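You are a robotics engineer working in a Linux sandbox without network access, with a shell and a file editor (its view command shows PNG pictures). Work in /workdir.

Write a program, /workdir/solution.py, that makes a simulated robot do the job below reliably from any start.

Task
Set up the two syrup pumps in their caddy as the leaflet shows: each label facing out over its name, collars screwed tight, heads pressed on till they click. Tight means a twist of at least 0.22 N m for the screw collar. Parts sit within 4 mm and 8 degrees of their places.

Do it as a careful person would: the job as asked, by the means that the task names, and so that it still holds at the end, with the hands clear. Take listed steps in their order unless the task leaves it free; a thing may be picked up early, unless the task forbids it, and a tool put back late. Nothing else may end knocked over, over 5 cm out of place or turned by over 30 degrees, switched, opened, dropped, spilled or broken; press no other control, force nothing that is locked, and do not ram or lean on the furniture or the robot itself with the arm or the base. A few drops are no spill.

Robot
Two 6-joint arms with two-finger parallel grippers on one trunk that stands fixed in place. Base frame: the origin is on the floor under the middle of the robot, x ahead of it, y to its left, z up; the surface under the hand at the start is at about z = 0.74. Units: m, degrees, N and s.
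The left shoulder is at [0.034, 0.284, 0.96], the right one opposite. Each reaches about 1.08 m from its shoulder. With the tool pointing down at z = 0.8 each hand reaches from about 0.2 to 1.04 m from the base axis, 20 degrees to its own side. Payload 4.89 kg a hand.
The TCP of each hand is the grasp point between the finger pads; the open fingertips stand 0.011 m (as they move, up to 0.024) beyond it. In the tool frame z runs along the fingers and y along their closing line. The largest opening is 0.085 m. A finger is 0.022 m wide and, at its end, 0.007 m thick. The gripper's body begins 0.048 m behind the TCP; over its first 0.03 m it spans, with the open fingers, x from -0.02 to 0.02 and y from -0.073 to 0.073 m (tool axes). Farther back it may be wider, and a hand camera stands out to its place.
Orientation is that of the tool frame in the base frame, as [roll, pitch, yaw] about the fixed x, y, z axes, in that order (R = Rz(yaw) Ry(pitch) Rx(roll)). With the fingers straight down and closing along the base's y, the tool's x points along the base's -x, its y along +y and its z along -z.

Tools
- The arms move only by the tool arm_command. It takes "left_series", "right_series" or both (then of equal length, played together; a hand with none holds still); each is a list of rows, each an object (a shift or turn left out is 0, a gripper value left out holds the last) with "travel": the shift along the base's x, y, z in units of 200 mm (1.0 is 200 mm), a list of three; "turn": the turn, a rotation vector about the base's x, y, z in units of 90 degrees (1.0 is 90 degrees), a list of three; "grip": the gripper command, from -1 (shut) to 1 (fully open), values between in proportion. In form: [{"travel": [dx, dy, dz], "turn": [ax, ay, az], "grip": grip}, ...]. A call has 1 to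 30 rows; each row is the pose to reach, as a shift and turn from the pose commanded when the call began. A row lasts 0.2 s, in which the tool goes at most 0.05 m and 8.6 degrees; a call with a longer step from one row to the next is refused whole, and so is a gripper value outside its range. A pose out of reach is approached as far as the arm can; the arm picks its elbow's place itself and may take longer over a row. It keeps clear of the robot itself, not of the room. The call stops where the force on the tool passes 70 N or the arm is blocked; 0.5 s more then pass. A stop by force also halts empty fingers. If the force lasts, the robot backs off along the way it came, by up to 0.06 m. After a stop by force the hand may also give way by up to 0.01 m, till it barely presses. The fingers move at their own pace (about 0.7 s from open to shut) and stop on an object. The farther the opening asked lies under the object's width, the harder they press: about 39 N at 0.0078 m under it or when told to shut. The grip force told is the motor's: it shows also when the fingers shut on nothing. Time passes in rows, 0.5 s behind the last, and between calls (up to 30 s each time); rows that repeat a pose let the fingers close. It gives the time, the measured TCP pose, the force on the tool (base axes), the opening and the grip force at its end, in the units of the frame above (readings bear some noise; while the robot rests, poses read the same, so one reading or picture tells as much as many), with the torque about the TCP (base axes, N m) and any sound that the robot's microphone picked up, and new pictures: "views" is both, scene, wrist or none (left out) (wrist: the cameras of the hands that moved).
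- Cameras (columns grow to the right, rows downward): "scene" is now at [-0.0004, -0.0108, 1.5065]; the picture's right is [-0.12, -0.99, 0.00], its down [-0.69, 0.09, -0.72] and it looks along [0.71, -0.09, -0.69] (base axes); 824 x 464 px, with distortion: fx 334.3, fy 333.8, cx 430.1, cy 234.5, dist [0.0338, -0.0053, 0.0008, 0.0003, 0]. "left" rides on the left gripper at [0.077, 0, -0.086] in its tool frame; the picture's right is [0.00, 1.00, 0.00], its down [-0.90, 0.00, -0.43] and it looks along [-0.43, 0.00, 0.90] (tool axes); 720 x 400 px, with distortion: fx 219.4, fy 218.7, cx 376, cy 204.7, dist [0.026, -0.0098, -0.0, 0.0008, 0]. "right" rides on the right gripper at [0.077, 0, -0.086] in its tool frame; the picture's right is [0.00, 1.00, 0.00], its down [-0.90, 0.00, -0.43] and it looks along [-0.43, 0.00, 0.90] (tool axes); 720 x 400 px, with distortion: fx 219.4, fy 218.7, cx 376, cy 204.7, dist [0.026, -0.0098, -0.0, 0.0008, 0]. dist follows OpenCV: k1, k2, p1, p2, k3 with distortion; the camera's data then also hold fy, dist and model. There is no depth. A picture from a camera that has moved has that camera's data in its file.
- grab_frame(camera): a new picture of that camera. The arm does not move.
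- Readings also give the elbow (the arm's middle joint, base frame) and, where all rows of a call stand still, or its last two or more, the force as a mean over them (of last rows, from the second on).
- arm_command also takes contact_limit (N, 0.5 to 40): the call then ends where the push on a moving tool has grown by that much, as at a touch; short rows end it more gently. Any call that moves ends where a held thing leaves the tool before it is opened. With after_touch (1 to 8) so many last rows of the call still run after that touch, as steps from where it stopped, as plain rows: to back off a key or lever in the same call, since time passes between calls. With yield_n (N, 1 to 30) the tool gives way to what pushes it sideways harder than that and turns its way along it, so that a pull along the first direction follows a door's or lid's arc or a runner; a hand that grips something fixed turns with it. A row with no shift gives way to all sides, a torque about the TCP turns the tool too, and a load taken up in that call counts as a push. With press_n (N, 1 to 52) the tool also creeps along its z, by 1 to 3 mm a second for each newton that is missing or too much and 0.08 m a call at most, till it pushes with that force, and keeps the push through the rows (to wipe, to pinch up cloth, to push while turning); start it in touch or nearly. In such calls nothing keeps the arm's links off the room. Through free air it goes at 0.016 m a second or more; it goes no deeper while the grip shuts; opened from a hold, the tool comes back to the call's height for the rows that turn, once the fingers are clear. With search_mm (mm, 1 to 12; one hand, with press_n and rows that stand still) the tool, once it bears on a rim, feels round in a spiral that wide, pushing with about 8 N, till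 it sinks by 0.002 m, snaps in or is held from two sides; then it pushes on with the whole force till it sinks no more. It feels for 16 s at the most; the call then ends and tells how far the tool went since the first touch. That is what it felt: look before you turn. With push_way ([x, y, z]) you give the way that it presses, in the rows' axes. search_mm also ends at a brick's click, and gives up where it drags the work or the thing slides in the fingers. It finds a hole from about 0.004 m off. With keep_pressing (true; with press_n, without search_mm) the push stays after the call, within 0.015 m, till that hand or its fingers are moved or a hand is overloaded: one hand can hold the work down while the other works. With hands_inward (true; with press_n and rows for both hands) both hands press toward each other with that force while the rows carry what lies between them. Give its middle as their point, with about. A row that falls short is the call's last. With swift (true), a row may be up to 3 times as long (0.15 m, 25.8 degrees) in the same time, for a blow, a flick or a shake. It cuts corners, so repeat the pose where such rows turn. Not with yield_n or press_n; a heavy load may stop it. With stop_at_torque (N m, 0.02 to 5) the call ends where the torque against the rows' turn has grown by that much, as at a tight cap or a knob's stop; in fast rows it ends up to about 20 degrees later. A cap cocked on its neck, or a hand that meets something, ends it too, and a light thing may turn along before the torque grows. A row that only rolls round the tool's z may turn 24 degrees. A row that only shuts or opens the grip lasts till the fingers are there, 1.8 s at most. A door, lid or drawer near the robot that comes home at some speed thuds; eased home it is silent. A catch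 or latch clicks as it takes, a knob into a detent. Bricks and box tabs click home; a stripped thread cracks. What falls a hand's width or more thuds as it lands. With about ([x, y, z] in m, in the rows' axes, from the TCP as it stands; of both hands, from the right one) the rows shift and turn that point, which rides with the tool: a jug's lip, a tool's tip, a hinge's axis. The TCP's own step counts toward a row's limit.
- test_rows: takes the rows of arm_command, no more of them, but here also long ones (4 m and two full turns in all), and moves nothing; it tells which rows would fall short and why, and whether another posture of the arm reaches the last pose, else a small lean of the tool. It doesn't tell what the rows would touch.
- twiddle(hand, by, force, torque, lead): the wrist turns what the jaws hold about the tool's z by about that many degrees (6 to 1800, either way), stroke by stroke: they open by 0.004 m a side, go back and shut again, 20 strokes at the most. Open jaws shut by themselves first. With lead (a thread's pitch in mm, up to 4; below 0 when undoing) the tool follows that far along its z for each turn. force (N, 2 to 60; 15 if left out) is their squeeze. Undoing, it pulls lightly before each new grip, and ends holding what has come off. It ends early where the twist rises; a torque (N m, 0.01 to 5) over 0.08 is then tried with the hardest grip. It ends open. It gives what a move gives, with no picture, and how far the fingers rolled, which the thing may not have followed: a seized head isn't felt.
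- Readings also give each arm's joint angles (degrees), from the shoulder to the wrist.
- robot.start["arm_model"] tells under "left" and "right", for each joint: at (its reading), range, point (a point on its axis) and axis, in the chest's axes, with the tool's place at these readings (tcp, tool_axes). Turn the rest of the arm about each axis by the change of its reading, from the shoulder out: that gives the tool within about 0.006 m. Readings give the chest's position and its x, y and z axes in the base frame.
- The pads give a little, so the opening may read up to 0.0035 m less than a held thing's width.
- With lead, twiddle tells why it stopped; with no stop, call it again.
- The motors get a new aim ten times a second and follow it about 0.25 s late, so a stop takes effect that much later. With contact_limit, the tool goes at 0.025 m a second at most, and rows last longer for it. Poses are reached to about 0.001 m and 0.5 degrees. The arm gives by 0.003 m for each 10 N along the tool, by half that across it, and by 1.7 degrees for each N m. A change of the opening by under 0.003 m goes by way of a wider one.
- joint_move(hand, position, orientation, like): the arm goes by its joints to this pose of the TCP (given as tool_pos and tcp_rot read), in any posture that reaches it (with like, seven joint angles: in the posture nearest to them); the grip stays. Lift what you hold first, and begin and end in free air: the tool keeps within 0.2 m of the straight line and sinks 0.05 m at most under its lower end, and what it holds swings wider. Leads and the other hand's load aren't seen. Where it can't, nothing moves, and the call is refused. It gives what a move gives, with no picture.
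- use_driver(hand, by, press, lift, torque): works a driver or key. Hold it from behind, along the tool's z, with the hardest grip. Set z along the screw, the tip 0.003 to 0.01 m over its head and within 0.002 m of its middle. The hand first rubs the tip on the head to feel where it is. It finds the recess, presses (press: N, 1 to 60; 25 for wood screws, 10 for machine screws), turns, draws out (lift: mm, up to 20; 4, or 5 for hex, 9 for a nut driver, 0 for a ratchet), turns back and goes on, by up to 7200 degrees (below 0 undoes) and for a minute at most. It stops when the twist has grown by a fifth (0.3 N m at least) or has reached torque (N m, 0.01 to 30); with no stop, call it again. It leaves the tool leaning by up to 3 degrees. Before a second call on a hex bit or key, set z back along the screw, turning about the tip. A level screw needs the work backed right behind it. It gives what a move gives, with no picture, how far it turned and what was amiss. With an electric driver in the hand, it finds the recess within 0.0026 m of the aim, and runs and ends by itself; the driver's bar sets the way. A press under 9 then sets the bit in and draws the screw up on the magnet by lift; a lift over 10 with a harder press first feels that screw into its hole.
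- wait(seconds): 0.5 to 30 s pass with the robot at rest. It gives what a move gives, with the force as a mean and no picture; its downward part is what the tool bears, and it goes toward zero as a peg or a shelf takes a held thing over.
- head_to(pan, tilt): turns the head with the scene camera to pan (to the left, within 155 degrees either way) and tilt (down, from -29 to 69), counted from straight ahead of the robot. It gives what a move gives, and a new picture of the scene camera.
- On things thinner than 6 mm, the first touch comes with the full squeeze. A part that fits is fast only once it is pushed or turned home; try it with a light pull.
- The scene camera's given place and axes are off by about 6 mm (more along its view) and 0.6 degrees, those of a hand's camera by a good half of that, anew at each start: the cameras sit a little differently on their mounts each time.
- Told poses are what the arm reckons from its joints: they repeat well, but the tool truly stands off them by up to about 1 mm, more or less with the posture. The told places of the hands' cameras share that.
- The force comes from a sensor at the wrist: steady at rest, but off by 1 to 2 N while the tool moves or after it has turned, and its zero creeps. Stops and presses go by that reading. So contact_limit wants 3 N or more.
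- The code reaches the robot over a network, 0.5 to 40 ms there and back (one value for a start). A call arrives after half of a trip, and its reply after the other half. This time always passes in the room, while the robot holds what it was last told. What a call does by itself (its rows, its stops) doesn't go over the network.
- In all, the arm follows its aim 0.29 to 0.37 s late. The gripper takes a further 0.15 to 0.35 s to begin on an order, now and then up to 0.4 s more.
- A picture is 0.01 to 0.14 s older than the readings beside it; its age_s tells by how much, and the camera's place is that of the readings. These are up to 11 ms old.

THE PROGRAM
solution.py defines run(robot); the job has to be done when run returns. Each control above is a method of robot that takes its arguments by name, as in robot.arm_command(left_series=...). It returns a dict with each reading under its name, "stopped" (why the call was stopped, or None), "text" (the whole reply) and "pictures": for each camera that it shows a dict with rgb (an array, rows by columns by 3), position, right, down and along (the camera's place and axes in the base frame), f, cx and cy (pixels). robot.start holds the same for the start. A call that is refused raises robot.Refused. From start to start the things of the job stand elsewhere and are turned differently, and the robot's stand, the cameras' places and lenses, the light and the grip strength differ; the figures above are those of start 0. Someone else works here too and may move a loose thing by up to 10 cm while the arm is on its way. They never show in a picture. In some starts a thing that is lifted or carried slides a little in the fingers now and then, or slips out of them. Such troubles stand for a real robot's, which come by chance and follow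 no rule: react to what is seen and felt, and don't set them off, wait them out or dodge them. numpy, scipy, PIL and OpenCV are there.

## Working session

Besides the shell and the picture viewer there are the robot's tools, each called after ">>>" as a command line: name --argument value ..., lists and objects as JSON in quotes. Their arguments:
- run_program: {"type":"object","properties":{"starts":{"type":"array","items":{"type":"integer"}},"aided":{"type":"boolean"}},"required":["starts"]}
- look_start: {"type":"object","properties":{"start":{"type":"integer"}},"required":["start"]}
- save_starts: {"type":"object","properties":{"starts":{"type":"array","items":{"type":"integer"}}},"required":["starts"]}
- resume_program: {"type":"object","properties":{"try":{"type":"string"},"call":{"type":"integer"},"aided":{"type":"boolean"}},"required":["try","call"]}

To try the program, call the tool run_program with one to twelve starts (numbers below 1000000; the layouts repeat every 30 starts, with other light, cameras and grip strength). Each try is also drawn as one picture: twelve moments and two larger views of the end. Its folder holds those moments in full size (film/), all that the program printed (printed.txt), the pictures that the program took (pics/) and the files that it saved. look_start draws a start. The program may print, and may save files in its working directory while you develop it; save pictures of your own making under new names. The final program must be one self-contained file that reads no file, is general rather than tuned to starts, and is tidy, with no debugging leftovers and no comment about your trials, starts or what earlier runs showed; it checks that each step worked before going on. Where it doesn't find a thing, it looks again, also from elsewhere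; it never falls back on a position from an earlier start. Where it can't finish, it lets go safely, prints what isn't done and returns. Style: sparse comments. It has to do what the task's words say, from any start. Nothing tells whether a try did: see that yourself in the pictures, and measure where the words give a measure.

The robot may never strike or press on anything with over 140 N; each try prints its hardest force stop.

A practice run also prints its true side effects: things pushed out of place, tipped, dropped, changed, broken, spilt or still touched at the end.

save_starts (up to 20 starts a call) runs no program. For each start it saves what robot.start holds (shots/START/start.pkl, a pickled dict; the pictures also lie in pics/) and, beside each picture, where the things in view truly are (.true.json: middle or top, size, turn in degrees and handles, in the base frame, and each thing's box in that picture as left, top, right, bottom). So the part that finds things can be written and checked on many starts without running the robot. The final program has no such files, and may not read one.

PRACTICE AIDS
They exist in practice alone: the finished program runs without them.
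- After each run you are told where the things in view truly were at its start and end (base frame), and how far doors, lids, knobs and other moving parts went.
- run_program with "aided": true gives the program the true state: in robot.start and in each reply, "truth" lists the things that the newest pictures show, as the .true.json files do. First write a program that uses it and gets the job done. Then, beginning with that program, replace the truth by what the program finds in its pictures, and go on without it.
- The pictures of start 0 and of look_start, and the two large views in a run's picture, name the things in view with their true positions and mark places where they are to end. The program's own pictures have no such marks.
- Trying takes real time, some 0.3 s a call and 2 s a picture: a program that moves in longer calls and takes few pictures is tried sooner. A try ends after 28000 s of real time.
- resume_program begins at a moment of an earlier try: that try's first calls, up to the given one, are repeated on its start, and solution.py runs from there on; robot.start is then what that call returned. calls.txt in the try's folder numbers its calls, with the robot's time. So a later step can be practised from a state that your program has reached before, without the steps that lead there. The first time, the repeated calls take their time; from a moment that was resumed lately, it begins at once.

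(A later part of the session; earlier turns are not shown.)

```bash
cd /workdir && cat src/dev_log.py && cat x3.py x4.py && cat build.sh && cat ed.py
```

```text
# ---- development only
import pickle, sys, time, traceback
_KIND={'syrup caddy':'caddy','drip catcher':'catcher','lime syrup bottle':'lime','mango syrup bottle':'mango','pump barrel':'barrel','pump plunger':'plunger','screw collar':'collar','pump head':'head','drying stand':'stand','syrup pump leaflet':'leaflet'}
_MID={'caddy':(0,0,22.5),'catcher':(0,0,8.5),'lime':(0,0,66),'mango':(0,0,66),'barrel':(0,0,67),'plunger':(0,0,46),'collar':(0,0,16.5),'head':(0,-23,12),'stand':(0,0,63),'leaflet':(0,0,132.5)}
np.set_printoptions(precision=1, suppress=True, linewidth=200)


class Logged:
    def __init__(self, robot, save=True):
        self.robot, self.start, self.Refused, self.n, self.truth, self.clock = robot, robot.start, robot.Refused, 0, [], 0
        self.known, self.job, self.drops, self.rng = {}, None, collections.Counter(), np.random.default_rng(int(1e4 * sum(robot.start["left_tool_pos"])) + SEED)
        self.out = open("log.pkl", "wb") if save else None
        self.text = open("trace.txt", "w") if save else sys.stdout
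        self.note("start", {}, robot.start)

    def say(self, *a):
        print(self.n, *a, file=self.text, flush=True)

    def note(self, name, args, reply):
        self.truth = reply.get("truth") or self.truth
        for kind in _MID:
            self.known[kind] = [t for t in reply.get("truth") or [] if _KIND.get(t["name"]) == kind] or self.known.get(kind, [])
        self.clock = reply.get("clock", self.clock)
        if self.out:
            reply = dict(reply)
            reply["pictures"] = {k: dict(p, rgb=cv2.imencode(".png", p["rgb"])[1]) for k, p in (reply.get("pictures") or {}).items()}
            pickle.dump((name, args, reply), self.out); self.out.flush()

    def __getattr__(self, name):
        def call(**args):
            r = getattr(self.robot, name)(**args)
            self.n += 1
            self.note(name, args, r)
            h = "left" if "left_series" in args or args.get("hand") == "left" else "right"
            if name != "grab_frame":
                who = [f.name for f in traceback.extract_stack(limit=5)[:-1] if f.name not in ("play", "traced")][-2:]
                self.say("  .", "/".join(who), h[0], r["clock"], np.array(r[h + "_tool_pos"]) * 1000, "F", np.array(r[h + "_force"]), "T", r[h + "_wrist_torque"], "g", round(r[h + "_finger_gap"] * 1000, 1), r[h + "_finger_force"], r.get("heard") or "", (r["stopped"] or "")[28:60])
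            return r
        return call


def _trace(log):
    G = globals()
    fit0 = G["fit"]

    def fit(thing, views, *a):
        out, q, seen = fit0(thing, views, *a)
        who = sys._getframe(1).f_code.co_name
        if who != "search" and (who != "look" or q < 0.45 * USUAL[thing.kind]):
            c = carry(out.pose, np.array(_MID[thing.kind]) * MM)
            T = [t for t in log.truth if _KIND.get(t["name"]) == thing.kind]
            t = T and min(T, key=lambda t: norm(c - t["centre"]))
            log.say("  fit", who, thing.kind, f"q {q:.2f} seen {seen:.0f} moved", (out.centre - thing.centre) * 1000, turn_between(thing.pose, out.pose),
                    *(("err", (c - t["centre"]) * 1000, f"yaw {wrap(yaw_of(out.pose) - t['yaw']):.0f} tilt {tilt_of(out.pose):.1f}/{t['tilt']}") if t else ()))
        return out, q, seen
    G["fit"] = fit
    search0 = G["search"]

    def search(kind, *a, **k):
        r = search0(kind, *a, **k)
        log.say("  search", kind, [(round(s, 2), (t.centre * 1000).round().tolist(), round(tilt_of(t.pose))) for s, t in [(float(s), t) for s, t in r[:3]]])
        if k: log.say("  truly", [(np.round(np.array(t["centre"]) * 1000).tolist(), t["tilt"], t["yaw"]) for t in log.known.get(kind, [])], "yaw", r and round(yaw_of(r[0][1].pose)), "axis", r and r[0][1].pose[:3, 2])
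        return r
    G["search"] = search

    play0 = Arm.play

    def play(self, poses, openings=(), **options):
        kind = self.part and self.part.kind
        if kind and sys._getframe(1).f_code.co_name == "travel" and len(poses) > 4 and log.drops[kind] < DROPS.get(kind, 0):
            log.drops[kind] += 1
            play0(self, poses[:log.rng.integers(2, max(3, len(poses) * 2 // 3))], openings)
            if kind in ('head', 'collar') and log.rng.random() < TOPPLE:
                for _ in range(20):
                    goal = spin_about(self.aim[:3, 3], spin(Z * log.rng.uniform(0, 360))[:3, 0] * 55) @ self.aim
                    if np.isfinite(strain(self.hand, np.array(line(self.aim, goal)), 0, 0.06, sys._getframe(1).f_locals['self'].room(self.hand))).all():
                        play0(self, line(self.aim, goal)); break
            log.say("DROP", kind, self.held.centre * 1000)
            play0(self, [self.aim] * 3, [min(self.width + (0.05 if kind in POCKETS else 0.02), 0.085)])
            play0(self, line(self.aim, raised(self.aim, 0.03)))
            play0(self, [self.aim] * 2, [0])
        return play0(self, poses, openings, **options)
    Arm.play = play

    def wrap_method(name):
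        f = getattr(Job, name)

        def traced(self, *a, **k):
            show = lambda x: f"{x.kind}@{x.pose is not None and (x.centre * 1000).round()}" if isinstance(x, Thing) else f"{x.hand} {x.cost:.1f} tilt {180 - tilt_of(x.grasp.pose):.0f}" if isinstance(x, Move) else x if isinstance(x, str) else ""
            log.say(name.upper(), *map(show, a), f"t={log.clock}")
            if name in ("advance", "find") and log.out:
                for arm in self.arms.values(): arm.robot = None
                twin = copy.copy(self); twin.carving = None
                pickle.dump(_plain(twin), open(f"{'state' if name == 'advance' else 'find'}{log.n}.pkl", "wb"))
                for arm in self.arms.values(): arm.robot = log
            try:
                return f(self, *a, **k)
            except Trouble as e:
                if name == "advance": log.say("TROUBLE", e)
                raise
        setattr(Job, name, traced)
    for name in ("advance", "grasp", "insert", "put_down", "screw", "find"):
        if hasattr(Job, name): wrap_method(name)


def _plain(job):
    T = job.things + [t for t in job.lost if t not in job.things] + [a.part for a in job.arms.values() if a.part]
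    ix = lambda t: T.index(t) if t in T else None
    return dict(things=[(t.kind, t.pose, ix(t.support), t.home, t in job.things, t in job.lost) for t in T], edge=job.edge, hand=job.arm.hand,
                clutter=[(b.pose, b.solids[0].half * 2000) for b in job.clutter],
                arms={h: (a.aim, a.mount, ix(a.part), a.hold, a.width) for h, a in job.arms.items()})


def _restore(job, S):
    T = [Thing(t[0], t[1]) for t in S["things"]]
    for t, s in zip(T, S["things"]): t.support, t.home = None if s[2] is None else T[s[2]], s[3]
    job.things, job.lost = ([t for t, s in zip(T, S["things"]) if s[k]] for k in (4, 5))
    job.edge, job.arm = S["edge"], job.arms[S["hand"]]
    job.clutter = [Thing("clutter", p, [Solid("glass", s[0], s[1], 0, s[2])]) for p, s in S["clutter"]]
    for h, a in job.arms.items():
        a.aim, a.mount, k, a.hold, a.width = S["arms"][h]; a.part = None if k is None else T[k]; a.first_hold = a.hold


_run, RESUME = run, None
DROPS, TOPPLE, SEED, LAST = dict(plunger=1, collar=1, head=1), 0.9, 0, 11


def run(robot, save=True):
    log = Logged(robot, save)
    _trace(log)
    if RESUME: Job.explore = lambda self: _restore(self, pickle.loads(RESUME))
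    del STEPS[LAST:]
    t0 = time.process_time()
    _run(log)
    log.say(f"END t={log.clock} cpu={time.process_time() - t0:.0f}")
"""Collects the looks at held parts over their seats."""
from dev import *
import re
cases=[]
for d in sorted(glob.glob('runs/01[789]*')+glob.glob('runs/02*')):
    run=d[5:]; ins=None
    for l in open(d+'/trace.txt'):
        w=l.split()
        if w[1]=='INSERT': ins=int(w[0])
        if w[1]=='ADVANCE': ins=None
        if 'fit check_hold' in l and ins:
            S=pickle.load(open(f'{d}/state{ins}.pkl','rb')); h=S['hand']; aim,mount,k,hold,width=S['arms'][h]; n=int(w[0]); r=rawlog(run)[n][2]; kind=S['things'][k][0]
            tool=tool_reading(r,h); T=[t for t in r.get('truth',[]) if KIND.get(t['name'])==kind]
            if T:
                t=min(T,key=lambda t:norm(tool[:3,3]-t['centre']))
                cases.append((run,n,kind,tool,mount,min(r[h+'_finger_gap'],.085),hold,r['pictures'][h],[(x[0],x[1]) for x in S['things'] if x[4]],t))
            ins=None
    rawlog.cache_clear()
pickle.dump(cases,open('/tmp/holds.pkl','wb')); print(collections.Counter(c[2] for c in cases))
from dev import *
C=pickle.load(open('/tmp/holds.pkl','rb')); out=collections.defaultdict(list)
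for run,n,kind,tool,mount,op,hold,p,things,t in C:
    if kind=='barrel': continue
    view=View(dict(p,rgb=cv2.imdecode(p['rgb'],1)),tool,mount,op); things=[Thing(*x) for x in things]; held=Thing(kind,tool@hold)
    across,lever=tool[:3,1],held.centre-carry(tool,Z*.016)
    a,qa,_=fit(held,[view],things,freedom((X,.6),(Y,.6),(Z,5),(Z,1,ON_THE_SPOT)),20)
    b,qb,_=fit(held,[view],things,freedom((X,.6),(Y,.6),(Z,3),(Z,1.5,ON_THE_SPOT),(across,8,lever)),20)
    b,qb,_=fit(b,[view],things,freedom((X,.6),(Y,.6),(Z,3),(Z,1.5,ON_THE_SPOT),(across,8,lever)),8)
    e=lambda x: (carry(x.pose,np.array(MID[kind])*MM)-t['centre'])*1000
    out[kind].append((t['tilt'],tilt_of(b.pose),qa,qb,run[:3]+'_'+run[9:],n,e(a),e(b),turn_between(held.pose,b.pose)@across))
np.set_printoptions(precision=1)
for k,v in out.items():
    z=[x for x in v if x[0]<2]; print(k,len(z),'swing pct',np.percentile([x[8] for x in z],[0,10,50,90,100]),'dq max',np.round(sorted(x[3]-x[2] for x in z)[-3:],2).tolist(),'z err',np.percentile([x[6][2] for x in z],[0,10,50,90,100]))
    for x in v:
        if x[0]>=2 or x[1]>4: print('   ',x[4],x[5],'true',x[0],f'fit {x[8]:.1f} q {x[2]:.2f}->{x[3]:.2f}',x[6],x[7])
# usage: build.sh [dev]
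cd /workdir; cat src/[a-z]_*.py > solution.py; [ "$1" = dev ] && cat src/dev_log.py >> solution.py; wc -l solution.py
def sub(p,*pairs):
    p='/workdir/src/'+[f for f in __import__('os').listdir('/workdir/src') if f.startswith(p+'_')][0] if len(p)==1 else p
    s=open(p).read()
    for a,b in zip(pairs[::2],pairs[1::2]):
        if isinstance(a,tuple):
            i=s.index(a[0]); j=s.index(a[1],i+1) if a[1] else len(s); s=s[:i]+b+s[j:]
        else:
            assert s.count(a)==1,(s.count(a),a); s=s.replace(a,b)
    open(p,'w').write(s)
```

```bash
cd /workdir && export OMP_NUM_THREADS=1 OPENBLAS_NUM_THREADS=1 && sed -i "s|if 'fit check_hold' in l and ins:|if 'fit check_hold' in l and ins and __import__('os').path.exists(f'{d}/state{ins}.pkl'):|" x3.py && time python x3.py && time python x4.py
```

```text
Counter({'barrel': 52, 'plunger': 41, 'collar': 34, 'catcher': 32, 'lime': 31, 'head': 29, 'mango': 27})
catcher 27 swing pct [-0.9  0.1  0.6  2.1  4.3] dq max [0.04, 0.04, 0.06] z err [-3.6 -0.9 -0.3  0.7  1. ]
    017_24 62 true 4 fit 0.3 q 0.58->0.59 [-0.   0.1 -0.1] [-0.   0.1 -0.2]
    017_25 62 true 4 fit 3.5 q 0.64->0.62 [-1.2  0.6  0.2] [-1.2  0.2 -3.4]
    017_61 62 true 3 fit 0.8 q 0.64->0.69 [ 0.1 -0.5 -0.3] [ 0.1 -0.5 -0.7]
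    017_66 62 true 5 fit 1.4 q 0.53->0.53 [-2.1  2.  -1.8] [-0.9  2.3 -7.5]
    017_69 62 true 12 fit 0.2 q 0.73->0.74 [-0.2  0.2 -2.6] [-0.2  0.1 -2.7]
    019_107 57 true 0 fit 4.0 q 0.73->0.67 [-0.   0.6 -0.8] [-0.2  0.  -4.8]
    020_132 41 true 0 fit 4.3 q 0.72->0.62 [-0.1 -0.2 -0.3] [-0.1 -0.2 -4.4]
lime 31 swing pct [-1.6 -1.2 -0.2  1.5  2.5] dq max [0.04, 0.05, 0.06] z err [-1.8 -0.7 -0.   0.8  1.3]
mango 27 swing pct [-2.4 -1.   0.2  0.7  1.1] dq max [0.02, 0.03, 0.04] z err [-1.8 -0.7 -0.1  0.5  0.9]
plunger 39 swing pct [-5.  -3.6 -0.7  1.2  2.9] dq max [0.09, 0.09, 0.23] z err [-2.4 -1.3 -0.2  0.4  2.5]
    018_32 238 true 3 fit 1.6 q 0.65->0.64 [-0.6 -0.1 -1.5] [-1.4  0.3 -1.7]
    019_90 164 true 0 fit -4.7 q 0.67->0.70 [-0.5 -0.4  0.2] [ 1.2  1.  -4.3]
    020_122 192 true 1 fit -4.9 q 0.70->0.70 [-0.2 -0.7 -1.5] [-0.4  1.9 -2.1]
    020_126 197 true 2 fit -0.7 q 0.64->0.63 [1.1 0.  1.2] [ 1.3 -0.2  1.3]
    020_132 184 true 0 fit -5.0 q 0.47->0.69 [ 0.  -3.   2.5] [ 0.1 -1.5 -2.1]
collar 32 swing pct [-1.  -0.8 -0.4 -0.1  0.6] dq max [0.01, 0.02, 0.02] z err [-1.2 -0.3  0.4  1.   1.7]
    020_128 343 true 6 fit 0.5 q 0.59->0.59 [ 0.  -0.8  1.1] [-0.1 -0.3  1.1]
    020_130 380 true 2 fit -0.4 q 0.40->0.49 [ 0.2 -0.4  1. ] [ 0.2 -0.3  1.1]
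head 25 swing pct [-0.8 -0.5 -0.   2.3  5.6] dq max [0.01, 0.02, 0.02] z err [-1.7 -0.3 -0.   0.5  0.9]
    019_119 486 true 0 fit 5.6 q 0.89->0.90 [ 0.1 -1.3  0.3] [-0.5 -2.5 -4.3]
    020_124 555 true 11 fit 10.2 q 0.39->0.65 [0.  0.7 4.2] [0.4 0.3 0.2]
    020_128 461 true 3 fit -3.2 q 0.53->0.70 [-0.9  0.8  2.8] [0.  0.7 0.3]
    020_130 488 true 0 fit 4.7 q 0.52->0.52 [ 0.7 -0.2 -0.1] [-0.2 -0.1  2.1]
    020_134 671 true 10 fit -4.0 q 0.80->0.86 [-0.4  1.2  1.2] [ 0.2  1.1 -0.3]
    020_138 493 true 4 fit -3.9 q 0.83->0.87 [-0.   0.7 -0.5] [-0.4  0.3 -1.6]
real	0m15.383s
user	0m5.631s
sys	0m9.541s

real	0m21.512s
user	0m21.950s
sys	0m1.008s
```

```bash
cd /workdir && cat src/b_parts.py src/f_arm.py
```

```text
# ---------------------------------------------------------------- shapes

MM = 0.001


def at(x=0.0, y=0.0, z=0.0):
    return shift(np.array([x, y, z]) * MM)


class Solid:
    """Convex piece: a rounded rectangle drawn out along z, perhaps tapering. Sizes in mm."""

    def __init__(self, colour, width, depth, low, high, frame=at(), corner=0.0, taper=(1, 1)):
        self.colour, self.corner = colour, corner * MM
        self.half = np.array([width, depth, high - low]) * MM / 2
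        self.pose = frame @ at(z=(low + high) / 2)
        outline = []
        for quarter, sign in enumerate([(1, 1), (-1, 1), (-1, -1), (1, -1)]):
            for angle in np.radians(90 * quarter + np.linspace(0, 90, 7 if corner else 1)):
                outline.append(sign * (self.half[:2] - self.corner)
                               + self.corner * np.array([np.cos(angle), np.sin(angle)]))
        outline = np.array(outline)
        outline = outline[norm(outline - np.roll(outline, 1, 0)) > 1e-6]
        foot, top = (carry(self.pose, np.c_[outline * scale, np.full(len(outline), end * self.half[2])])
                     for scale, end in zip(taper, (-1, 1)))
        self.corners = np.r_[foot, top]
        sides = unit(np.cross(np.roll(foot, -1, 0) - foot, top - foot))
        up = np.tile(self.pose[:3, 2], (len(foot), 1))
        self.normals = np.r_[sides, -up[:1], up[:1]]
        self.offsets = (self.normals * np.r_[foot, foot[:1], top[:1]]).sum(1)

        starts, ends = np.r_[foot, foot, top], np.r_[top, np.roll(foot, -1, 0), np.roll(top, -1, 0)]
        counts = np.maximum(1, np.round(norm(ends - starts) / 0.004)).astype(int)
        index = np.repeat(np.arange(len(counts)), counts)
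        steps = ((ends - starts) / counts[:, None])[index]
        middles = starts[index] + steps * (np.concatenate([np.arange(c) for c in counts])[:, None] + 0.5)
        # For each bit of edge: its middle, its extent and the normals of the two faces that meet there.
        self.edges = np.stack([middles, steps, np.r_[sides, sides, sides][index],
                               np.r_[np.roll(sides, 1, 0), -up, up][index]], 1)

    def skin(self):
        """Points spread over the surface."""
        spacing = np.clip(self.half.min(), 0.006, 0.012)
        axes = [np.linspace(-h, h, int(np.ceil(2 * h / spacing)) + 1) for h in self.half]
        points = np.stack(np.meshgrid(*axes), -1).reshape(-1, 3)
        points = points[(np.abs(points) > self.half - 1e-9).any(1)]
        core = np.clip(points[:, :2], self.corner - self.half[:2], self.half[:2] - self.corner)
        rest = points[:, :2] - core
        points[:, :2] = core + unit(rest) * np.minimum(norm(rest), self.corner)[:, None]
        return carry(self.pose, points)

    def moved(self, pose):
        twin = copy.copy(self)
        twin.skin, twin.corners, twin.pose = carry(pose, self.skin), carry(pose, self.corners), pose @ self.pose
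        twin.normals, twin.edges = self.normals @ pose[:3, :3].T, self.edges @ pose[:3, :3].T
        twin.offsets = self.offsets + twin.normals @ pose[:3, 3]
        twin.edges[:, 0] += pose[:3, 3]
        return twin


def outside(local, half, corner):
    """Signed distance of points from a solid, in its own frame."""
    def joined(a, b):
        return np.sqrt(np.maximum(a, 0) ** 2 + np.maximum(b, 0) ** 2) + np.minimum(np.maximum(a, b), 0)

    x, y, z = (np.abs(local[..., k]) - half[..., k] for k in range(3))
    return joined(joined(x + corner, y + corner) - corner, z)


def rod(colour, diameter, low, high, frame=at(), taper=(1, 1)):
    return Solid(colour, diameter, diameter, low, high, frame, diameter / 2, taper)


def bar(colour, width, thickness, start, end, corner=0.0):
    """Solid between two points (y, z)."""
    dy, dz = np.subtract(end, start)
    frame = at(0, *start) @ spin(X * np.degrees(np.arctan2(-dy, dz)))
    return Solid(colour, width, thickness, 0, np.hypot(dy, dz), frame, corner)


def pocket_walls(x):
    return [Solid("steel", 63.6, 2.5, 8, 45, at(x, 30) @ spin(Z * turn) @ at(y=30.55)) for turn in (0, 90, 180, 270)]


def bottle(colour):
    return [Solid(colour, 53.6, 53.6, 88.9, 89, corner=11), Solid("syrup", 53, 53, 3, 88.6, corner=11),
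            Solid("glass", 56, 56, 0, 100, corner=12), rod("glass", 46, 100, 110), rod("glass", 31, 110, 132)]


SYRUPS = {"lime": "green", "mango": "orange"}
TOPPLED = {kind: [Solid(colour, 53.4, 53.4, 2.8, 89, corner=11), rod("grey", 31, 110, 132)] for kind, colour in SYRUPS.items()}
# Glass and syrup show no edges that can be relied on.
SHAPES = {
    "caddy": [Solid("steel", 183, 138, 0, 8), *pocket_walls(-50), *pocket_walls(50),
              Solid("steel", 171.5, 2.5, 8, 13, at(y=-61.75)),
              *[Solid("steel", 2.5, 60.5, 8, 13, at(x, -30.25)) for x in (-84.5, 84.5)]],
    "catcher": [Solid("black", 160, 53.6, 0, 16.6, corner=6.5)],
    **{kind: bottle(colour) for kind, colour in SYRUPS.items()},
    "barrel": [rod("grey", 7.6, 0.5, 3, taper=(0.5, 1)), rod("grey", 7.6, 3, 64),
               rod("grey", 21, 64, 72.5, taper=(0.36, 1)), rod("grey", 21, 72.5, 134), rod("hole", 16.5, 133.9, 134.1),
               rod("grey", 30, 118, 121)],
    "plunger": [rod("steel", 12, 1, 32), rod("blue", 14.4, 32, 48), rod("blue", 10, 48, 91.3)],
    "collar": [rod("gold", 40, 0, 19), rod("gold", 29, 19, 32.6), rod("hole", 11.4, 32.5, 32.7)],
    "head": [rod("black", 30, 0, 22.5), rod("black", 30, 22.5, 24, taper=(1, 0.9)),
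             bar("black", 7.5, 7.5, (-14, 17), (-49.3, 17), 3.75),
             bar("black", 7.5, 7.5, (-49.3, 17), (-58, 9.5), 3.75)],
    "stand": [Solid("steel", 70, 250, 0, 5), *[rod("steel", 21.4, 5, 44.5, at(y=y)) for y in (-93, -31)],
              *[rod("steel", 29, 5, 126, at(y=y)) for y in (31, 93)],
              *[rod("hole", 22.5, 125.9, 126.1, at(y=y)) for y in (31, 93)]],
    "leaflet": [bar("white", 420, 3, (-95, 0), (54, 265)), Solid("glass", 420, 180, 0, 15, at(y=5)),
                Solid("glass", 420, 130, 0, 85, at(y=30))],
}


@functools.lru_cache(None)
def gripper(opening_mm):
    """The hand in the tool frame: four pieces for the fingers, then links, body, camera and wrist."""
    half, tip = opening_mm / 2, fingertip(opening_mm * MM) / MM
    knee = np.array([55, -63.5]) + np.array([7, -23.5]) * opening_mm * MM / FULL_OPENING
    solids = []
    for side in (-1, 1):
        solids[:0] = [Solid("hand", 22, 7, tip - 37.5, tip, at(y=side * (half + 3.5))),
                      Solid("hand", 15, 6, tip - 45, tip - 8, at(y=side * (half + 10)))]
        solids += [bar("hand", 39, 14, (side * 13, -77), (side * (half + 10), tip - 41)),
                   bar("hand", 27, 13, (side * knee[0], knee[1]), (side * (half + 25), tip - 46))]
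    return solids + [Solid("hand", 24, 40, -62, -48), Solid("hand", 75, 85, -150, -62, corner=37),
                     Solid("camera", 70, 60, -135, -75, at(x=78), corner=15), rod("camera", 95, -290, -150)]


class Thing:
    """Something on the table; a part that has been fitted knows what it sits on."""

    def __init__(self, kind, pose, solids=None):
        self.kind, self.pose, self.solids = kind, pose, solids or SHAPES[kind]
        self.support, self.home, self.doubts, self.tried = None, False, 0, []
        corners = np.concatenate([solid.corners for solid in self.solids])
        self.middle = (corners.min(0) + corners.max(0)) / 2
        self.radius = norm(corners - self.middle).max()

    @property
    def centre(self):
        return carry(self.pose, self.middle)

    @property
    def toppled(self):
        return self.kind in SYRUPS and bool(tilt_of(self.pose) > 35)

    @property
    def outlined(self):
        return TOPPLED[self.kind] if self.toppled else [s for s in self.solids if s.colour not in ("glass", "syrup")]

    def moved(self, pose):
        twin = copy.copy(self)
        twin.pose = pose
        return twin

    def distance(self, points):
        return np.min([outside(carry(inv(self.pose @ solid.pose), points), solid.half, solid.corner)
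                       for solid in self.solids], 0)


def as_one(things):
    first = things[0]
    return Thing(first.kind, first.pose,
                 [solid.moved(inv(first.pose) @ thing.pose) for thing in things for solid in thing.solids])


# ---------------------------------------------------------------- moving

class Astray(Trouble):
    """Things are not where they were thought to be."""

    def __init__(self, reason, *things):
        super().__init__(reason)
        self.things = things


class Arm:
    """One arm: the pose last commanded, the newest readings and what its hand holds."""

    def __init__(self, robot, hand):
        self.robot, self.hand, self.reply = robot, hand, robot.start
        self.aim, self.mount = self.pose, CAMERA
        self.parking = shift([0.42, 0.57 * SIDE[hand], 1.1]) @ DOWN
        self.part = self.hold = self.first_hold = self.width = None
        self.sounds = ""

    def reading(self, name):
        return np.array(self.reply[f"{self.hand}_{name}"], float)

    @property
    def pose(self):
        turn = Rotation.from_euler("xyz", self.reading("tcp_rot"), degrees=True)
        return shift(self.reading("tool_pos")) @ spin(turn.as_rotvec(degrees=True))

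    @property
    def opening(self):
        return float(np.clip(self.reading("finger_gap"), 0, FULL_OPENING))

    @property
    def held(self):
        return self.part and self.part.moved(self.pose @ self.hold)

    @property
    def clicked(self):
        return "snap" in self.sounds or "click" in self.sounds

    def row(self, pose, opening):
        row = {"travel": ((pose[:3, 3] - self.aim[:3, 3]) / 0.2).tolist(),
               "turn": (turn_between(self.aim, pose) / 90).tolist()}
        if opening is not None:
            row["grip"] = float(np.clip(2 * opening / FULL_OPENING - 1, -1, 1))
        return row

    def play(self, poses, openings=(), **options):
        """Goes through the poses, the first of them with these openings. True where a limit asked for ended it."""
        steps = list(itertools.zip_longest(poses, openings))
        for first in range(0, len(steps), 22):
            some = steps[first:first + 22]
            way = [self.aim] + [pose for pose, _ in some]
            try:
                self.reply = self.robot.arm_command(**{f"{self.hand}_series": [self.row(*step) for step in some]}, **options)
            except self.robot.Refused as refusal:
                raise Trouble(str(refusal)) from refusal
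            stop = self.reply["stopped"]
            self.sounds += str(self.reply.get("heard") or "")
            self.follow(way, stop)
            if self.part and self.opening < self.width - 0.005:
                part, self.part = self.held, None
                raise Astray(f"the {part.kind} slipped out of the fingers", part)
            if "out of reach" in self.reply["text"]:
                self.aim = self.pose
                raise Trouble(f"the {self.hand} hand fell short")
            if stop and "asked" not in stop:
                raise Trouble(stop)
            if stop:
                return True
        return False

    def follow(self, way, stop):
        """Keeps track of the commanded pose, which the rows count from."""
        now = self.pose
        self.aim = way[-1]
        if stop and "on the row's line" in stop:
            self.aim = min((pose for a, b in zip(way, way[1:]) for pose in line(a, b, 0.0002, 0.2)),
                           key=lambda pose: np.hypot(apart(pose, now), norm(turn_between(pose, now)) * MM))
        elif stop:
            self.aim = now
        if apart(self.aim, now) > 0.015 or norm(turn_between(self.aim, now)) > 4:
            self.aim = now

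    def move(self, pose, step=0.02, degrees=6.0):
        self.play(line(self.aim, pose, step, degrees))

    def feel(self, pose, step, force=4.0):
        """Goes straight to the pose; True where it touched something on the way."""
        return self.play(line(self.aim, pose, step), contact_limit=force)

    def grip(self, opening):
        self.play([self.aim] * 2, [opening])

    def look(self):
        """A picture from the hand, which has to be in free air."""
        self.play([self.aim], views="wrist")
        self.aim = blend(self.aim, self.pose, 0.3)
        return self.view()

    def view(self):
        return View(self.reply["pictures"][self.hand], self.pose, self.mount, self.opening, self.held)

    def take(self, part, grasp):
        """Shuts the fingers on the part; False where they find nothing of its width."""
        self.grip(0)
        if abs(self.opening - grasp.width) > 0.004:
            return False
        # The pads centre and square the part along their closing line only.
        error = inv(self.pose) @ part.pose @ grasp.pose
        self.hold = shift(error[:3, 3] * [1, 0, 1]) @ spin(turn_between(at(), error) * Y) @ inv(grasp.pose)
        self.part, self.width, self.first_hold = part, self.opening, self.hold
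        return True

    def let_go(self):
        part, self.part = self.held, None
        self.grip(self.width + SLACK)
        return part

    def twist(self, point):
        """Torque on the hand about the upright axis through the point."""
        return (self.reading("wrist_torque") + np.cross(self.pose[:3, 3] - point, self.reading("force")))[2]
```

```bash
cd /workdir && cat src/e_plan.py src/g_table.py
```

```text
# ---------------------------------------------------------------- planning

ALL_ROUND = range(0, 360, 15)
TILTS = (0, -15, 15, -30, 30, -45, 45)
SLACK = 0.012
POCKETS = {"lime": at(-50, 30, 8), "mango": at(50, 30, 8)}
TRAY = at(0, -31, 8)
# For each part, in mm: how high over the foot of its bottle it comes to rest, how far it has then sunk in,
# how far off that height it may be felt, and how much farther it is screwed or pressed. Then the turns that leave it the same.
Fitting = collections.namedtuple("Fitting", "height depth slack travel turns")
FITTINGS = {"catcher": Fitting(0, 37, 1.7, 0, (0, 180)), "lime": Fitting(0, 37, 10, 0, [0]), "mango": Fitting(0, 37, 10, 0, [0]),
            "barrel": Fitting(14, 118, 9, 0, ALL_ROUND), "plunger": Fitting(92, 56, 10, 0, ALL_ROUND),
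            "collar": Fitting(128, 56, 4, 9, ALL_ROUND), "head": Fitting(179, 6, 3, 7, [0])}
Grasp = collections.namedtuple("Grasp", "pose width cost")
Move = collections.namedtuple("Move", "cost hand grasp goal")


def grasps(width, low, yaws, tilts, beyond=7.0, cost=0.0, frame=at()):
    """Tool poses in a part's frame that close across its axis, with the pads' lowest corner at this height (mm)."""
    found = []
    for yaw, tilt in itertools.product(yaws, tilts):
        lean = np.sin(np.radians(tilt))
        pose = frame @ spin(Z * yaw) @ at(beyond * lean, 0, low + 11 * abs(lean)) @ pointing(0, tilt)
        found.append(Grasp(pose @ shift(-Z * fingertip(width * MM)), width * MM,
                           cost + abs(tilt) / 60 + 0.3 * (tilt < 0)))
    return found


def crosswise(width, low, depth, cost, frame=at()):
    """Grasps across a lying rod, with the pads' lowest corner that deep under its axis (mm)."""
    found = []
    for lean in range(-40, 41, 10):
        beyond = (depth - 11 * abs(np.sin(np.radians(lean)))) / np.cos(np.radians(lean))
        found += [grasp._replace(cost=cost + abs(lean) / 60)
                  for grasp in grasps(width, low, ALL_ROUND, (90 + lean, -90 - lean), beyond, frame=frame)]
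    return found


GRASPS = {
    "caddy": grasps(42, 22, (90, 270), TILTS, frame=at(y=20)),
    "catcher": grasps(54, 6.5, (0, 180), (0, -8, 8, -20, 20)),
    "lime": grasps(30.5, 112, ALL_ROUND, TILTS),
    "mango": grasps(30.5, 112, ALL_ROUND, TILTS),
    "barrel": (grasps(21, 123.6, ALL_ROUND, (45, -45), 9, -0.7) + grasps(21, 123.6, ALL_ROUND, (45, -45), cost=-0.3)
               + grasps(21, 123.6, ALL_ROUND, (30, 60, -60, -75))),
    "plunger": grasps(10, 61, ALL_ROUND, TILTS) + grasps(10, 61, (90, 270), (45, 60, -60), beyond=-4, cost=1),
    "collar": grasps(39.5, 4, ALL_ROUND, [0]) + grasps(39.5, 3, ALL_ROUND, TILTS[1:], cost=0.7),
    "head": grasps(30, 3.5, (60, 75, 90, 105, 120, 240, 255, 270, 285, 300), TILTS),
}
# These serve only to put a part down elsewhere.
SPARE_GRASPS = {
    "catcher": [grasp for x in (-30, 30) for grasp in grasps(54, 4, (0, 180), TILTS, cost=1, frame=at(x))],
    **dict.fromkeys(SYRUPS, grasps(56, 62, (0, 90, 180, 270), (45, -45, 60, -60, -75), 9, -0.5)
                    + grasps(56, 30, (75, 90, 105, 255, 270, 285), (90, -90, 110, -110, 130, -130), 9)),
    "barrel": [grasp for width, low in ((21, 93), (21, 76), (21, 124), (7.6, 40), (7.6, 20))
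               for grasp in crosswise(width, low, min(8, width / 2), abs(low - 90) / 30)],
    "plunger": [grasp for width, low in ((14.4, 29), (10, 52), (10, 66), (10, 78), (12, 4))
                for grasp in crosswise(width, low, 4.5, abs(low - 45) / 30)],
    "collar": (grasps(39.5, 8, ALL_ROUND, (0, -25, 25, -45, 45, -55, -65, -90, 90), frame=at(z=33) @ DOWN)
               + grasps(29, 22, ALL_ROUND, TILTS, cost=1.5)),
    "head": ([grasp for low in (22, 34) for grasp in crosswise(7.5, low, 4, low / 30, at(z=17) @ spin(X * 90))]
             + grasps(30, 13, ALL_ROUND, (0, -25, 25, -50, -60), frame=at(z=24) @ DOWN)
             + grasps(30, -11, (0, 180), (50, -50, 60, -60), -2)
             + grasps(24, -6, (0, 180), TILTS, 0, 1, at(z=12) @ spin(Y * 90) @ spin(Z * 90))
             + grasps(24, -6, (0, 180), TILTS, 0, 1, at(z=12) @ spin(-Y * 90) @ spin(Z * 90))),
}
# The poses in which a part can be put down, the most useful first. A tipped head falls onto its foot.
LAYS = {kind: sorted((rest[0] for rest in RESTS[kind][kind == "plunger":]), key=tilt_of) for kind in FITTINGS}
LAYS["head"][1:1] = [spin_about(X * side * 0.015, Y * side * 32) for side in (-1, 1)]


def tipped(pose):
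    return 20 < tilt_of(pose) < 50


def raised(poses, height):
    return shift(Z * height) @ poses


class Room:
    """The things to keep clear of."""

    def __init__(self, things):
        solids = [(thing.pose @ solid.pose, solid.half, solid.corner) for thing in things for solid in thing.solids]
        frames, self.half, self.corner = map(np.array, zip(*solids))
        self.into = inv(frames)[:, :3]

    def distances(self, points):
        local = (self.into[..., :3] @ points.T).transpose(2, 0, 1) + self.into[..., 3]
        return outside(local, self.half, self.corner)

    def clearance(self, solids, poses, enough=0.025):
        """For each pose, the least distance of these solids from the things, up to enough."""
        least = np.full(len(poses), enough)
        for solid in solids:
            near = self.distances((poses @ solid.pose[:, 3])[:, :3]) < norm(solid.half) + least[:, None]
            pose, other = np.nonzero(near & (least > -0.003)[:, None])
            frames = self.into[other] @ poses[pose]
            points = solid.skin @ frames[..., :3].transpose(0, 2, 1) + frames[:, None, :, 3]
            np.minimum.at(least, pose, outside(points, self.half[other, None], self.corner[other, None]).min(1))
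        return least

    def arm_clearance(self, corners):
        points = np.concatenate([corners[:, :3], (corners[:, :-1] * 2 + corners[:, 1:]) / 3], 1)
        distances = np.minimum(self.distances(points.reshape(-1, 3)).min(1), points[..., 2].ravel() - TABLE)
        return distances.reshape(points.shape[:2]).min(1) - 0.06


def headroom(solids, poses):
    corners = np.concatenate([solid.corners for solid in solids])
    return (poses[:, 2, :3] @ corners.T).min(1) + poses[:, 2, 3] - TABLE


def sideways(poses):
    """The cost of having one finger over the other, where they should pass a part on their way down."""
    return np.interp(np.abs(poses[:, 2, 1]), (0.3, 0.72), (0, 4), right=np.inf)


def strain(hand, poses, rise, opening, room):
    """How awkward it is to come down to each pose from that far over it; infinite where it can't be done."""
    solids = gripper(round(opening / MM))
    fingers, body = solids[:4], solids[4:]
    cost = sideways(poses) if rise else np.zeros(len(poses))
    for height in (0, rise, min(rise / 2, 0.03)):
        here = raised(poses, height)
        joints, corners = solve_arm(hand, here)
        cost[np.isnan(joints[:, 0]) | (headroom(fingers, here) < 0.0015)] = np.inf
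        fine = np.flatnonzero(np.isfinite(cost))
        if not len(fine):
            break
        here, joints = here[fine], joints[fine]
        near = room.clearance(fingers, here, 0.008)
        far = np.min([room.clearance(body, here), headroom(body, here), room.arm_clearance(corners[fine])], 0)
        total = (ramp(joints[:, 2], 35, 12) ** 2 + ramp(abs(joints[:, 5]), 145, 170) + ramp(abs(joints[:, 4] - 90), 50, 75)
                 + ramp(near, 0.008, 0.0) + 3 * ramp(far, 0.025, 0.0) ** 2)
        cost[fine] = np.where((near < 0.0005) | (far < 0.002), np.inf, np.maximum(cost[fine], total))
    return cost


def sweeps(start, end, step=0.04):
    """The two ways to turn from one pose to another while going straight; what is upright stays so."""
    quaternion = Rotation.from_matrix(end[:3, :3] @ start[:3, :3].T).as_quat()
    yaw = wrap(2 * np.degrees(np.arctan2(quaternion[2], quaternion[3])))
    for turn in (yaw, yaw - np.copysign(360, yaw))[:1 + (abs(yaw) > 10)]:
        unturned = spin_about(end[:3, 3], -Z * turn) @ end
        count = int(1 + max(apart(start, end) / step, np.hypot(turn, norm(turn_between(start, unturned))) / 7.6))
        steps = [(blend(start, unturned, share), share) for share in np.arange(1, count + 1) / count]
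        yield [spin_about(pose[:3, 3], Z * turn * share) @ pose for pose, share in steps]


def drawn_in(hand, pose, height, reach):
    place = pose[:3, 3]
    inward = (MOUNT * mirror(hand) - place) * [1, 1, 0]
    return shift(unit(inward) * max(0.0, norm(inward) - reach) + Z * max(0.0, height - place[2])) @ pose


def passable(hand, path, solids, room):
    """Whether the arm can follow the path, with more room to spare the farther it gets from its ends."""
    joints = solve_arm(hand, path)[0]
    if np.isnan(joints[1:]).any() or np.nanmax(np.abs(np.diff(joints, axis=0)), initial=0) > 35:
        return False
    path = np.array([pose for a, b in zip(path, path[1:]) for pose in (a, blend(a, b, 0.5))] + path[-1:])
    clear = np.fmin(np.minimum(room.clearance(solids, path), headroom(solids, path)),
                    room.arm_clearance(solve_arm(hand, path)[1]))
    wanted = [min(clear[end], 0.005) - MM + 0.2 * norm(path[:, :2, 3] - path[end, :2, 3]) for end in (0, -1)]
    return (clear >= np.minimum(np.min(wanted, 0), 0.02)).all()


def route(hand, start, end, solids, room):
    """Poses that lead from start to end clear of the room, or None."""
    top = max(start[2, 3], end[2, 3])
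    heights = [top, top + 0.03] + [height for height in (0.95, 1.0, 1.05, 1.11) if height > top + 0.05]
    for height, reach in [(0, 2), *itertools.product(heights, (2, 0.84, 0.76, 0.66, 0.56))]:
        first, last = (drawn_in(hand, pose, height, reach) for pose in (start, end))
        if np.isnan(solve_arm(hand, [first, last] if height else [last])[0]).any():
            continue
        for middle in sweeps(first, last):
            path = line(start, first) + [first] + middle + [last] + line(last, end) if height else middle
            if passable(hand, [start] + path, solids, room):
                return path
    return None


def detour(hand, start, end, solids, room):
    """A route by way of an easy pose high over the table, or None."""
    for yaw in (0, 70, -70):
        easy = shift([0.65, 0.3 * SIDE[hand], 1.05]) @ pointing(yaw)
        if (first := route(hand, start, easy, solids, room)) and (second := route(hand, easy, end, solids, room)):
            return first + second
    return None


def low_route(hand, start, end, solids, room, load, table_edge):
    """A route that keeps the load, a point of the tool frame, low and over bare table till near its end, or None."""
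    ways, aside = [], unit(np.cross(Z, end[:3, 3] - start[:3, 3]))
    least = headroom(solids, np.array([start, end])).min()
    for bow, path in itertools.product((0, 0.06, -0.06, 0.12, -0.12, 0.2, -0.2), sweeps(start, end, 0.02)):
        path = np.array(path)
        path[:, :3, 3] += np.outer(np.sin(np.pi * np.arange(1, len(path) + 1) / len(path)), bow * aside)
        path[:, 2, 3] = np.interp(norm(path[:, :2, 3] - end[:2, 3]), (0.07, 0.14), (end[2, 3], start[2, 3]))
        path[:, 2, 3] += np.maximum(least - headroom(solids, path), 0)
        path = [pose for a, b in zip([start, *path], path) for pose in line(a, b, 0.03)]
        below = np.array([carry(pose, load) for pose in path]) * [1, 1, 0] + Z * (TABLE + 0.005)
        risks = (room.distances(below).min(1) < 0.04) + 6 * ramp(below[:, 0] - table_edge, 0.13, 0.02)
        ways.append((risks.sum() + 0.2 * len(path) + 10 * abs(bow), path))
    return next((path for _, path in sorted(ways, key=lambda way: way[0])
                 if passable(hand, [start] + path, solids, room)), None)


def laden(opening, part=None, hold=None):
    """The solids of a hand and of the part that it holds, in the tool frame."""
    return gripper(round(opening / MM)) + ([solid.moved(hold) for solid in part.solids] if part else [])


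def lift_of(part):
    return 0.055 if part.kind == "plunger" else 0.045


def rise_of(part):
    return FITTINGS[part.kind].depth * MM + 0.02


def alike(kind, pose):
    """The poses in which a part looks the same as in this one."""
    return [pose @ spin(Z * turn) for turn in FITTINGS[kind].turns]


def grasps_for(kind, lay):
    """The grasps with which a part can be put down that way up."""
    poses = np.array(alike(kind, on_table(0, 0, 0) @ lay))
    return [grasp for grasp in GRASPS[kind] + SPARE_GRASPS[kind]
            if any(np.isfinite(sideways(poses @ grasp.pose))
                   & (headroom(laden(grasp.width + SLACK), poses @ grasp.pose) > 0.0015))]


def picks_of(part, choices, rooms):
    """The ways to take hold of the part, the easiest first."""
    picks = []
    for (hand, room), width in itertools.product(rooms.items(), {grasp.width for grasp in choices}):
        options = [grasp for grasp in choices if grasp.width == width]
        costs = strain(hand, part.pose @ [grasp.pose for grasp in options], lift_of(part), width + SLACK, room)
        for failed in part.tried[1:]:
            costs += [0.6 * (failed.hand == hand and norm(turn_between(failed.grasp.pose, grasp.pose)) < 25)
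                      for grasp in options]
        picks += [Move(cost + grasp.cost, hand, grasp, None) for cost, grasp in zip(costs, options) if cost < np.inf]
    return sorted(picks, key=lambda pick: pick.cost)


def plan_move(part, picks, goals, rise, rooms):
    """The easiest way to bring the part to one of the goals after one of the picks, or None."""
    moves = []
    for (hand, room), width in itertools.product(rooms.items(), {pick.grasp.width for pick in picks}):
        pairs = [(pick, goal) for pick in picks if (pick.hand, pick.grasp.width) == (hand, width) for goal in goals]
        if pairs:
            tools = np.round([goal @ pick.grasp.pose for pick, goal in pairs], 5) + 0.0
            tools, index = np.unique(tools, axis=0, return_inverse=True)
            ends = strain(hand, tools, rise, width + SLACK, room)[index.ravel()]
            moves += [Move(pick.cost + end + 0.05 * norm(goal[:3, 0] - part.pose[:3, 0]), hand, pick.grasp, goal)
                      for (pick, goal), end in zip(pairs, ends) if end < np.inf]
    for move in sorted(moves, key=lambda move: move.cost)[:12]:
        start, end = raised(part.pose @ move.grasp.pose, lift_of(part)), raised(move.goal @ move.grasp.pose, rise)
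        if route(move.hand, start, end, laden(move.grasp.width, part, inv(move.grasp.pose)), rooms[move.hand]):
            return move
    return None


def free_places(part, lay, room, table_edge):
    """Poses in which the part could be put down that way up, the roomy and near ones first."""
    lay = shift(-Thing(part.kind, lay).centre * [1, 1, 0]) @ lay
    yaws = [0] if part.kind == "collar" and abs(lay[2, 2]) > 0.9 else range(0, 360, 45)
    spots = np.array(list(itertools.product(np.arange(table_edge + 0.05, 0.93, 0.03), np.arange(-0.33, 0.34, 0.03),
                                            [TABLE + 0.004])))
    spots = spots[room.distances(spots).min(1) > 0.03]
    poses = np.array([on_table(x, y, yaw) @ lay for x, y, _ in spots for yaw in yaws]).reshape(-1, 4, 4)
    corners = np.concatenate([solid.corners for solid in part.solids])
    clear = np.minimum(room.clearance(part.solids, poses, 0.05),
                       (poses[:, 0, :3] @ corners.T).min(1) + poses[:, 0, 3] - table_edge)
    far = np.max([distance_from(hand, poses[:, :3, 3]) for hand in HANDS], 0)
    merit = clear - 0.03 * norm(poses[:, :3, 3] - part.centre) - 0.3 * np.maximum(far - 0.85, 0)
    return [poses[k] for k in np.argsort(-merit) if clear[k] > 0.012]


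def caddy_place(caddy, fixed, loose):
    """The nearest pose of the caddy in which an upright hand reaches both pockets and the tray."""
    options = []
    for distance, heading, turn in itertools.product((0, 0.015, 0.03, 0.044, 0.07, 0.1, 0.14), range(100, 261, 20),
                                                     (0, -12, 12, -25, 25)):
        step = spin(Z * heading)[:3, 0] * distance
        cost = 0.03 * bool(distance or turn) + 0.5 * distance + 0.0004 * abs(turn) + 0.3 * (distance > 0.045)
        options.append((cost, shift(step) @ caddy.pose @ spin(Z * turn)))
    costs, poses = map(np.array, zip(*options))
    for seat, easy, limit in [(TRAY, 0.895, 0.91)] + [(pocket, 0.89, 0.95) for pocket in POCKETS.values()]:
        distance = np.min([distance_from(hand, (poses @ seat)[:, :3, 3]) for hand in HANDS], 0)
        costs += 2 * np.maximum(distance - easy, 0) + (distance > limit)
    moving = np.array([apart(pose, caddy.pose) + norm(turn_between(pose, caddy.pose)) > 1e-4 for pose in poses])
    halfway = np.array([blend(caddy.pose, pose, 0.5) for pose in poses])
    for things, price in [(fixed, 10.0)] + [([thing], 0.06) for thing in loose]:
        clear = np.min([Room(things).clearance(caddy.solids[:1], way, 0.01) for way in (poses, halfway)], 0)
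        costs += price * moving * (clear < 0.008)
    return poses[costs.argmin()] if moving[costs.argmin()] else None


# ---------------------------------------------------------------- keeping track of the table

# Poses for an overview: x, y toward the hand's own side, yaw and outward lean.
SURVEY = ((0.56, 0.33, 0, 0), (0.56, 0.09, 0, 0), (0.66, 0.02, 75, 0), (0.82, 0.05, 0, 8),
          (0.88, 0.10, 150, 24), (0.90, 0.36, 90, 18), (0.80, 0.34, 0, 4))


def leaning(hand, place, yaw, lean):
    outward = unit((place - MOUNT * mirror(hand)) * [1, 1, 0])
    return shift(place) @ spin(np.cross(outward, Z) * lean) @ pointing(yaw)


class Table:
    """Where the things are, and the arms that look at them. One arm works at a time; the other is parked."""

    def __init__(self, robot):
        self.arms = {hand: Arm(robot, hand) for hand in HANDS}
        self.arm = self.arms["left"]
        self.things, self.lost, self.clutter, self.carving = [], [], [], Clutter()
        self.edge, self.pockets = AREA[0, 0], POCKETS

    def one(self, kind):
        return next(thing for thing in self.things if thing.kind == kind)

    def others(self, *things):
        return [thing for thing in self.things if thing not in things]

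    def loose(self, *kinds):
        return [thing for thing in self.things if thing.kind in (kinds or FITTINGS) and not thing.support]

    def load(self, thing):
        """All that has been fitted onto a thing."""
        return [each for part in self.things if part.support is thing for each in (part, *self.load(part))]

    def room(self, hand, *without):
        idle = [Thing("hand", arm.parking, gripper(85)[-3:]) for arm in self.arms.values() if arm.hand != hand]
        return Room(self.others(*without) + self.clutter + idle)

    def rooms(self, *without):
        return {hand: self.room(hand, *without) for hand in HANDS}

    def travel(self, hand, pose, opening=None):
        if self.arm.hand != hand:
            self.park()
        arm = self.arm = self.arms[hand]
        trip = hand, arm.aim, pose, laden(max(arm.opening, opening or 0), arm.part, arm.hold), self.room(hand)
        if arm.part:
            path = low_route(*trip, carry(arm.hold, arm.part.middle), self.edge) or route(*trip)
        else:
            path = route(*trip) or detour(*trip)
        if not path:
            raise NoWay(f"the {hand} hand has no clear way")
        arm.play(path, [opening])

    def park(self):
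        self.travel(self.arm.hand, self.arm.parking)

    def survey(self):
        views = []
        for hand in sorted(HANDS, key=lambda hand: hand != self.arm.hand)[:1 if self.arm.part else 2]:
            for x, y, yaw, lean in SURVEY:
                with contextlib.suppress(NoWay):
                    self.travel(hand, leaning(hand, np.array([x, y * SIDE[hand], 1.01]), -SIDE[hand] * yaw, lean))
                    views.append(self.arm.look())
        return views

    def look_from(self, point, heading, distance=0.13):
        """A picture of the point from that side of it, in a list that is empty where no camera gets there."""
        eye = np.r_[(point + spin(Z * heading)[:3, 0] * distance)[:2], 1.08]
        options = []
        for arm in [self.arm] if self.arm.part else self.arms.values():
            poses = np.array([leaning(arm.hand, eye, yaw, lean) @ shift(-CAMERA[:3, 3])
                              for yaw in range(0, 360, 20) for lean in (0, 15, 30)])
            sight = unit((inv(poses @ CAMERA) @ np.r_[point, 1])[:, :3])
            costs = (strain(arm.hand, poses, 0, arm.opening, self.room(arm.hand)) + 0.7 * (arm is not self.arm)
                     + 3 * ramp(np.abs(sight[:, 0]), 0.2, 0.8) ** 2 + 3 * ramp(np.abs(sight[:, 1] + 0.2), 0.1, 0.45) ** 2)
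            options += [(cost, arm.hand, pose) for cost, pose in zip(costs, poses) if cost < 3]
        for _, hand, pose in sorted(options, key=lambda option: option[0])[:5]:
            with contextlib.suppress(NoWay):
                self.travel(hand, pose)
                return [self.arm.look()]
        return []

    def look_round(self, thing):
        point = np.r_[thing.centre[:2], TABLE]
        return [view for heading in (180, 90, 0, 270) for view in self.look_from(point, heading, 0.11)]

    def explore(self):
        """Finds everything from the start."""
        views = {hand: [arm.view()] for hand, arm in self.arms.items()}
        self.park()
        self.arm = self.arms["right"]
        for view in self.survey():
            views[min(HANDS, key=lambda hand: distance_from(hand, view.tool[:3, 3]))].append(view)
        for hand, arm in self.arms.items():
            arm.mount = find_mount(views[hand])
            for view in views[hand]:
                view.mount = arm.mount
        views = views["right"] + views["left"]
        for kind in RESTS:
            count = COUNTS.get(kind, 1)
            found = [thing for score, thing in search(kind, RESTS[kind][:1], views, self.things, 4 * count) if score > 0.5]
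            self.things += found[:count]
            self.lost += [Thing(kind, None) for _ in range(count - len(found))]
        self.edge = table_edge(views, self.things)
        self.carve(views)
        for thing in self.things:
            self.read(thing, views)

    def carve(self, views):
        for view in views:
            self.carving.add(view, self.things)
        self.clutter = self.carving.boxes(self.things, self.edge)

    def read(self, thing, views):
        """Finds the label of a bottle or the names on the caddy."""
        views, others = list(views), self.others(thing)
        if thing.kind == "caddy" and not self.load(thing):
            for aside in (0, 50, -50):
                if abs(plate_vote(thing, views, others)) < 0.15:
                    views += self.look_from(thing.centre, yaw_of(thing.pose) - 90 + aside)
            self.pockets = dict(zip(POCKETS, list(POCKETS.values())[::-1 if plate_vote(thing, views, others) < -0.05 else 1]))
        if thing.kind in POCKETS and not thing.toppled:
            votes = label_votes(thing, views, others)
            for side in np.argsort(-votes):
                if votes.max() < 0.15 and np.sort(votes)[-2] > -0.3:
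                    views += self.look_from(thing.centre, yaw_of(thing.pose) - 90 + 90 * side)
                    votes = label_votes(thing, views, others)
            thing.pose = thing.pose @ spin(Z * 90 * votes.argmax())

    def look(self):
        """A picture from where the hand is, which has to show the things nearby in their places."""
        view, missing = self.arm.look(), []
        for thing in self.things:
            if thing.support or thing.kind == "leaflet" or thing.doubts > 1 or norm(view.eye - thing.centre) > 0.33:
                continue
            others = self.others(thing)
            points = carry(thing.pose, np.concatenate([solid.skin for solid in thing.outlined]))
            if view.sees(points + unit(view.eye - points) * MM, thing, others).mean() > 0.3:
                _, quality, seen = fit(thing, [view], others, sliding(thing, 2), 6)
                missing += [thing] * bool(seen > 10 and quality < 0.3 * USUAL[thing.kind])
        if missing:
            raise Astray(f"the {missing[0].kind} is not where it was", *missing)
        return view

    def refit(self, things, views, ways, least=0.45, reach=10):
        """Corrects the poses of things that move as one; False where the views don't show them there."""
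        first = things[0]
        group, quality, _ = fit(as_one(things), views, self.others(*things), ways, reach)
        if quality < least * min(USUAL[thing.kind] for thing in things):
            return False
        change = group.pose @ inv(first.pose)
        for thing in {*things, *self.load(first)}:
            thing.pose = change @ thing.pose
        return True

    def expect(self, thing, view, mm=3.0):
        """Corrects the pose of a thing on the table, which the view has to show unless a search has just found it there."""
        if not self.refit([thing], [view], sliding(thing, mm), 0.55, 10 + 4 * (mm > 3)) and not thing.doubts:
            raise Astray(f"the {thing.kind} does not show where it should be", thing)

    def spot(self, thing, views):
        """The score of the best sighting of a thing, and the thing as it is seen there."""
        load = self.load(thing)
        found = views and search(thing.kind, RESTS[thing.kind], views, self.others(thing, *self.lost, *load),
                                 solids=load and as_one([thing, *load]).solids, fallen=thing.kind in FITTINGS)
        return (found[0][0] * (1.3 if load else 1), found[0][1]) if found else (0.0, None)

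    def find(self, thing):
        """Looks round the thing's last place, then all over the table, and closely at what turns up."""
        views = [] if thing.pose is None else self.look_round(thing)
        score, found = self.spot(thing, views)
        if score < 0.62 or norm((found.centre - thing.centre)[:2]) > 0.16:
            if score < 0.62:
                views += self.survey()
                found = self.spot(thing, views)[1]
            views += self.look_round(found) if found else []
            score, found = self.spot(thing, views)
        if score < 0.55:
            self.things = self.things if self.load(thing) else self.others(thing)
            return False
        if thing.pose is not None:
            thing.doubts = (thing.doubts + 1) * (norm(found.centre - thing.centre) < 0.004)
            thing.home &= norm(found.centre - thing.centre) < 0.02
            for part in self.load(thing):
                part.pose = found.pose @ inv(thing.pose) @ part.pose
        thing.pose, thing.support = found.pose, found.support
        self.things = self.others(thing) + [thing]
        self.carve(views)
        self.read(thing, views)
        return True

    def find_lost(self):
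        while self.lost:
            self.find(self.lost[0])
            self.lost.pop(0)

    def need(self, kind):
        """The loose things of a kind, looked for again where none is known."""
        if not self.loose(kind) and not self.find(Thing(kind, None)):
            raise Trouble(f"the {kind} is nowhere to be seen")
        return self.loose(kind)
```

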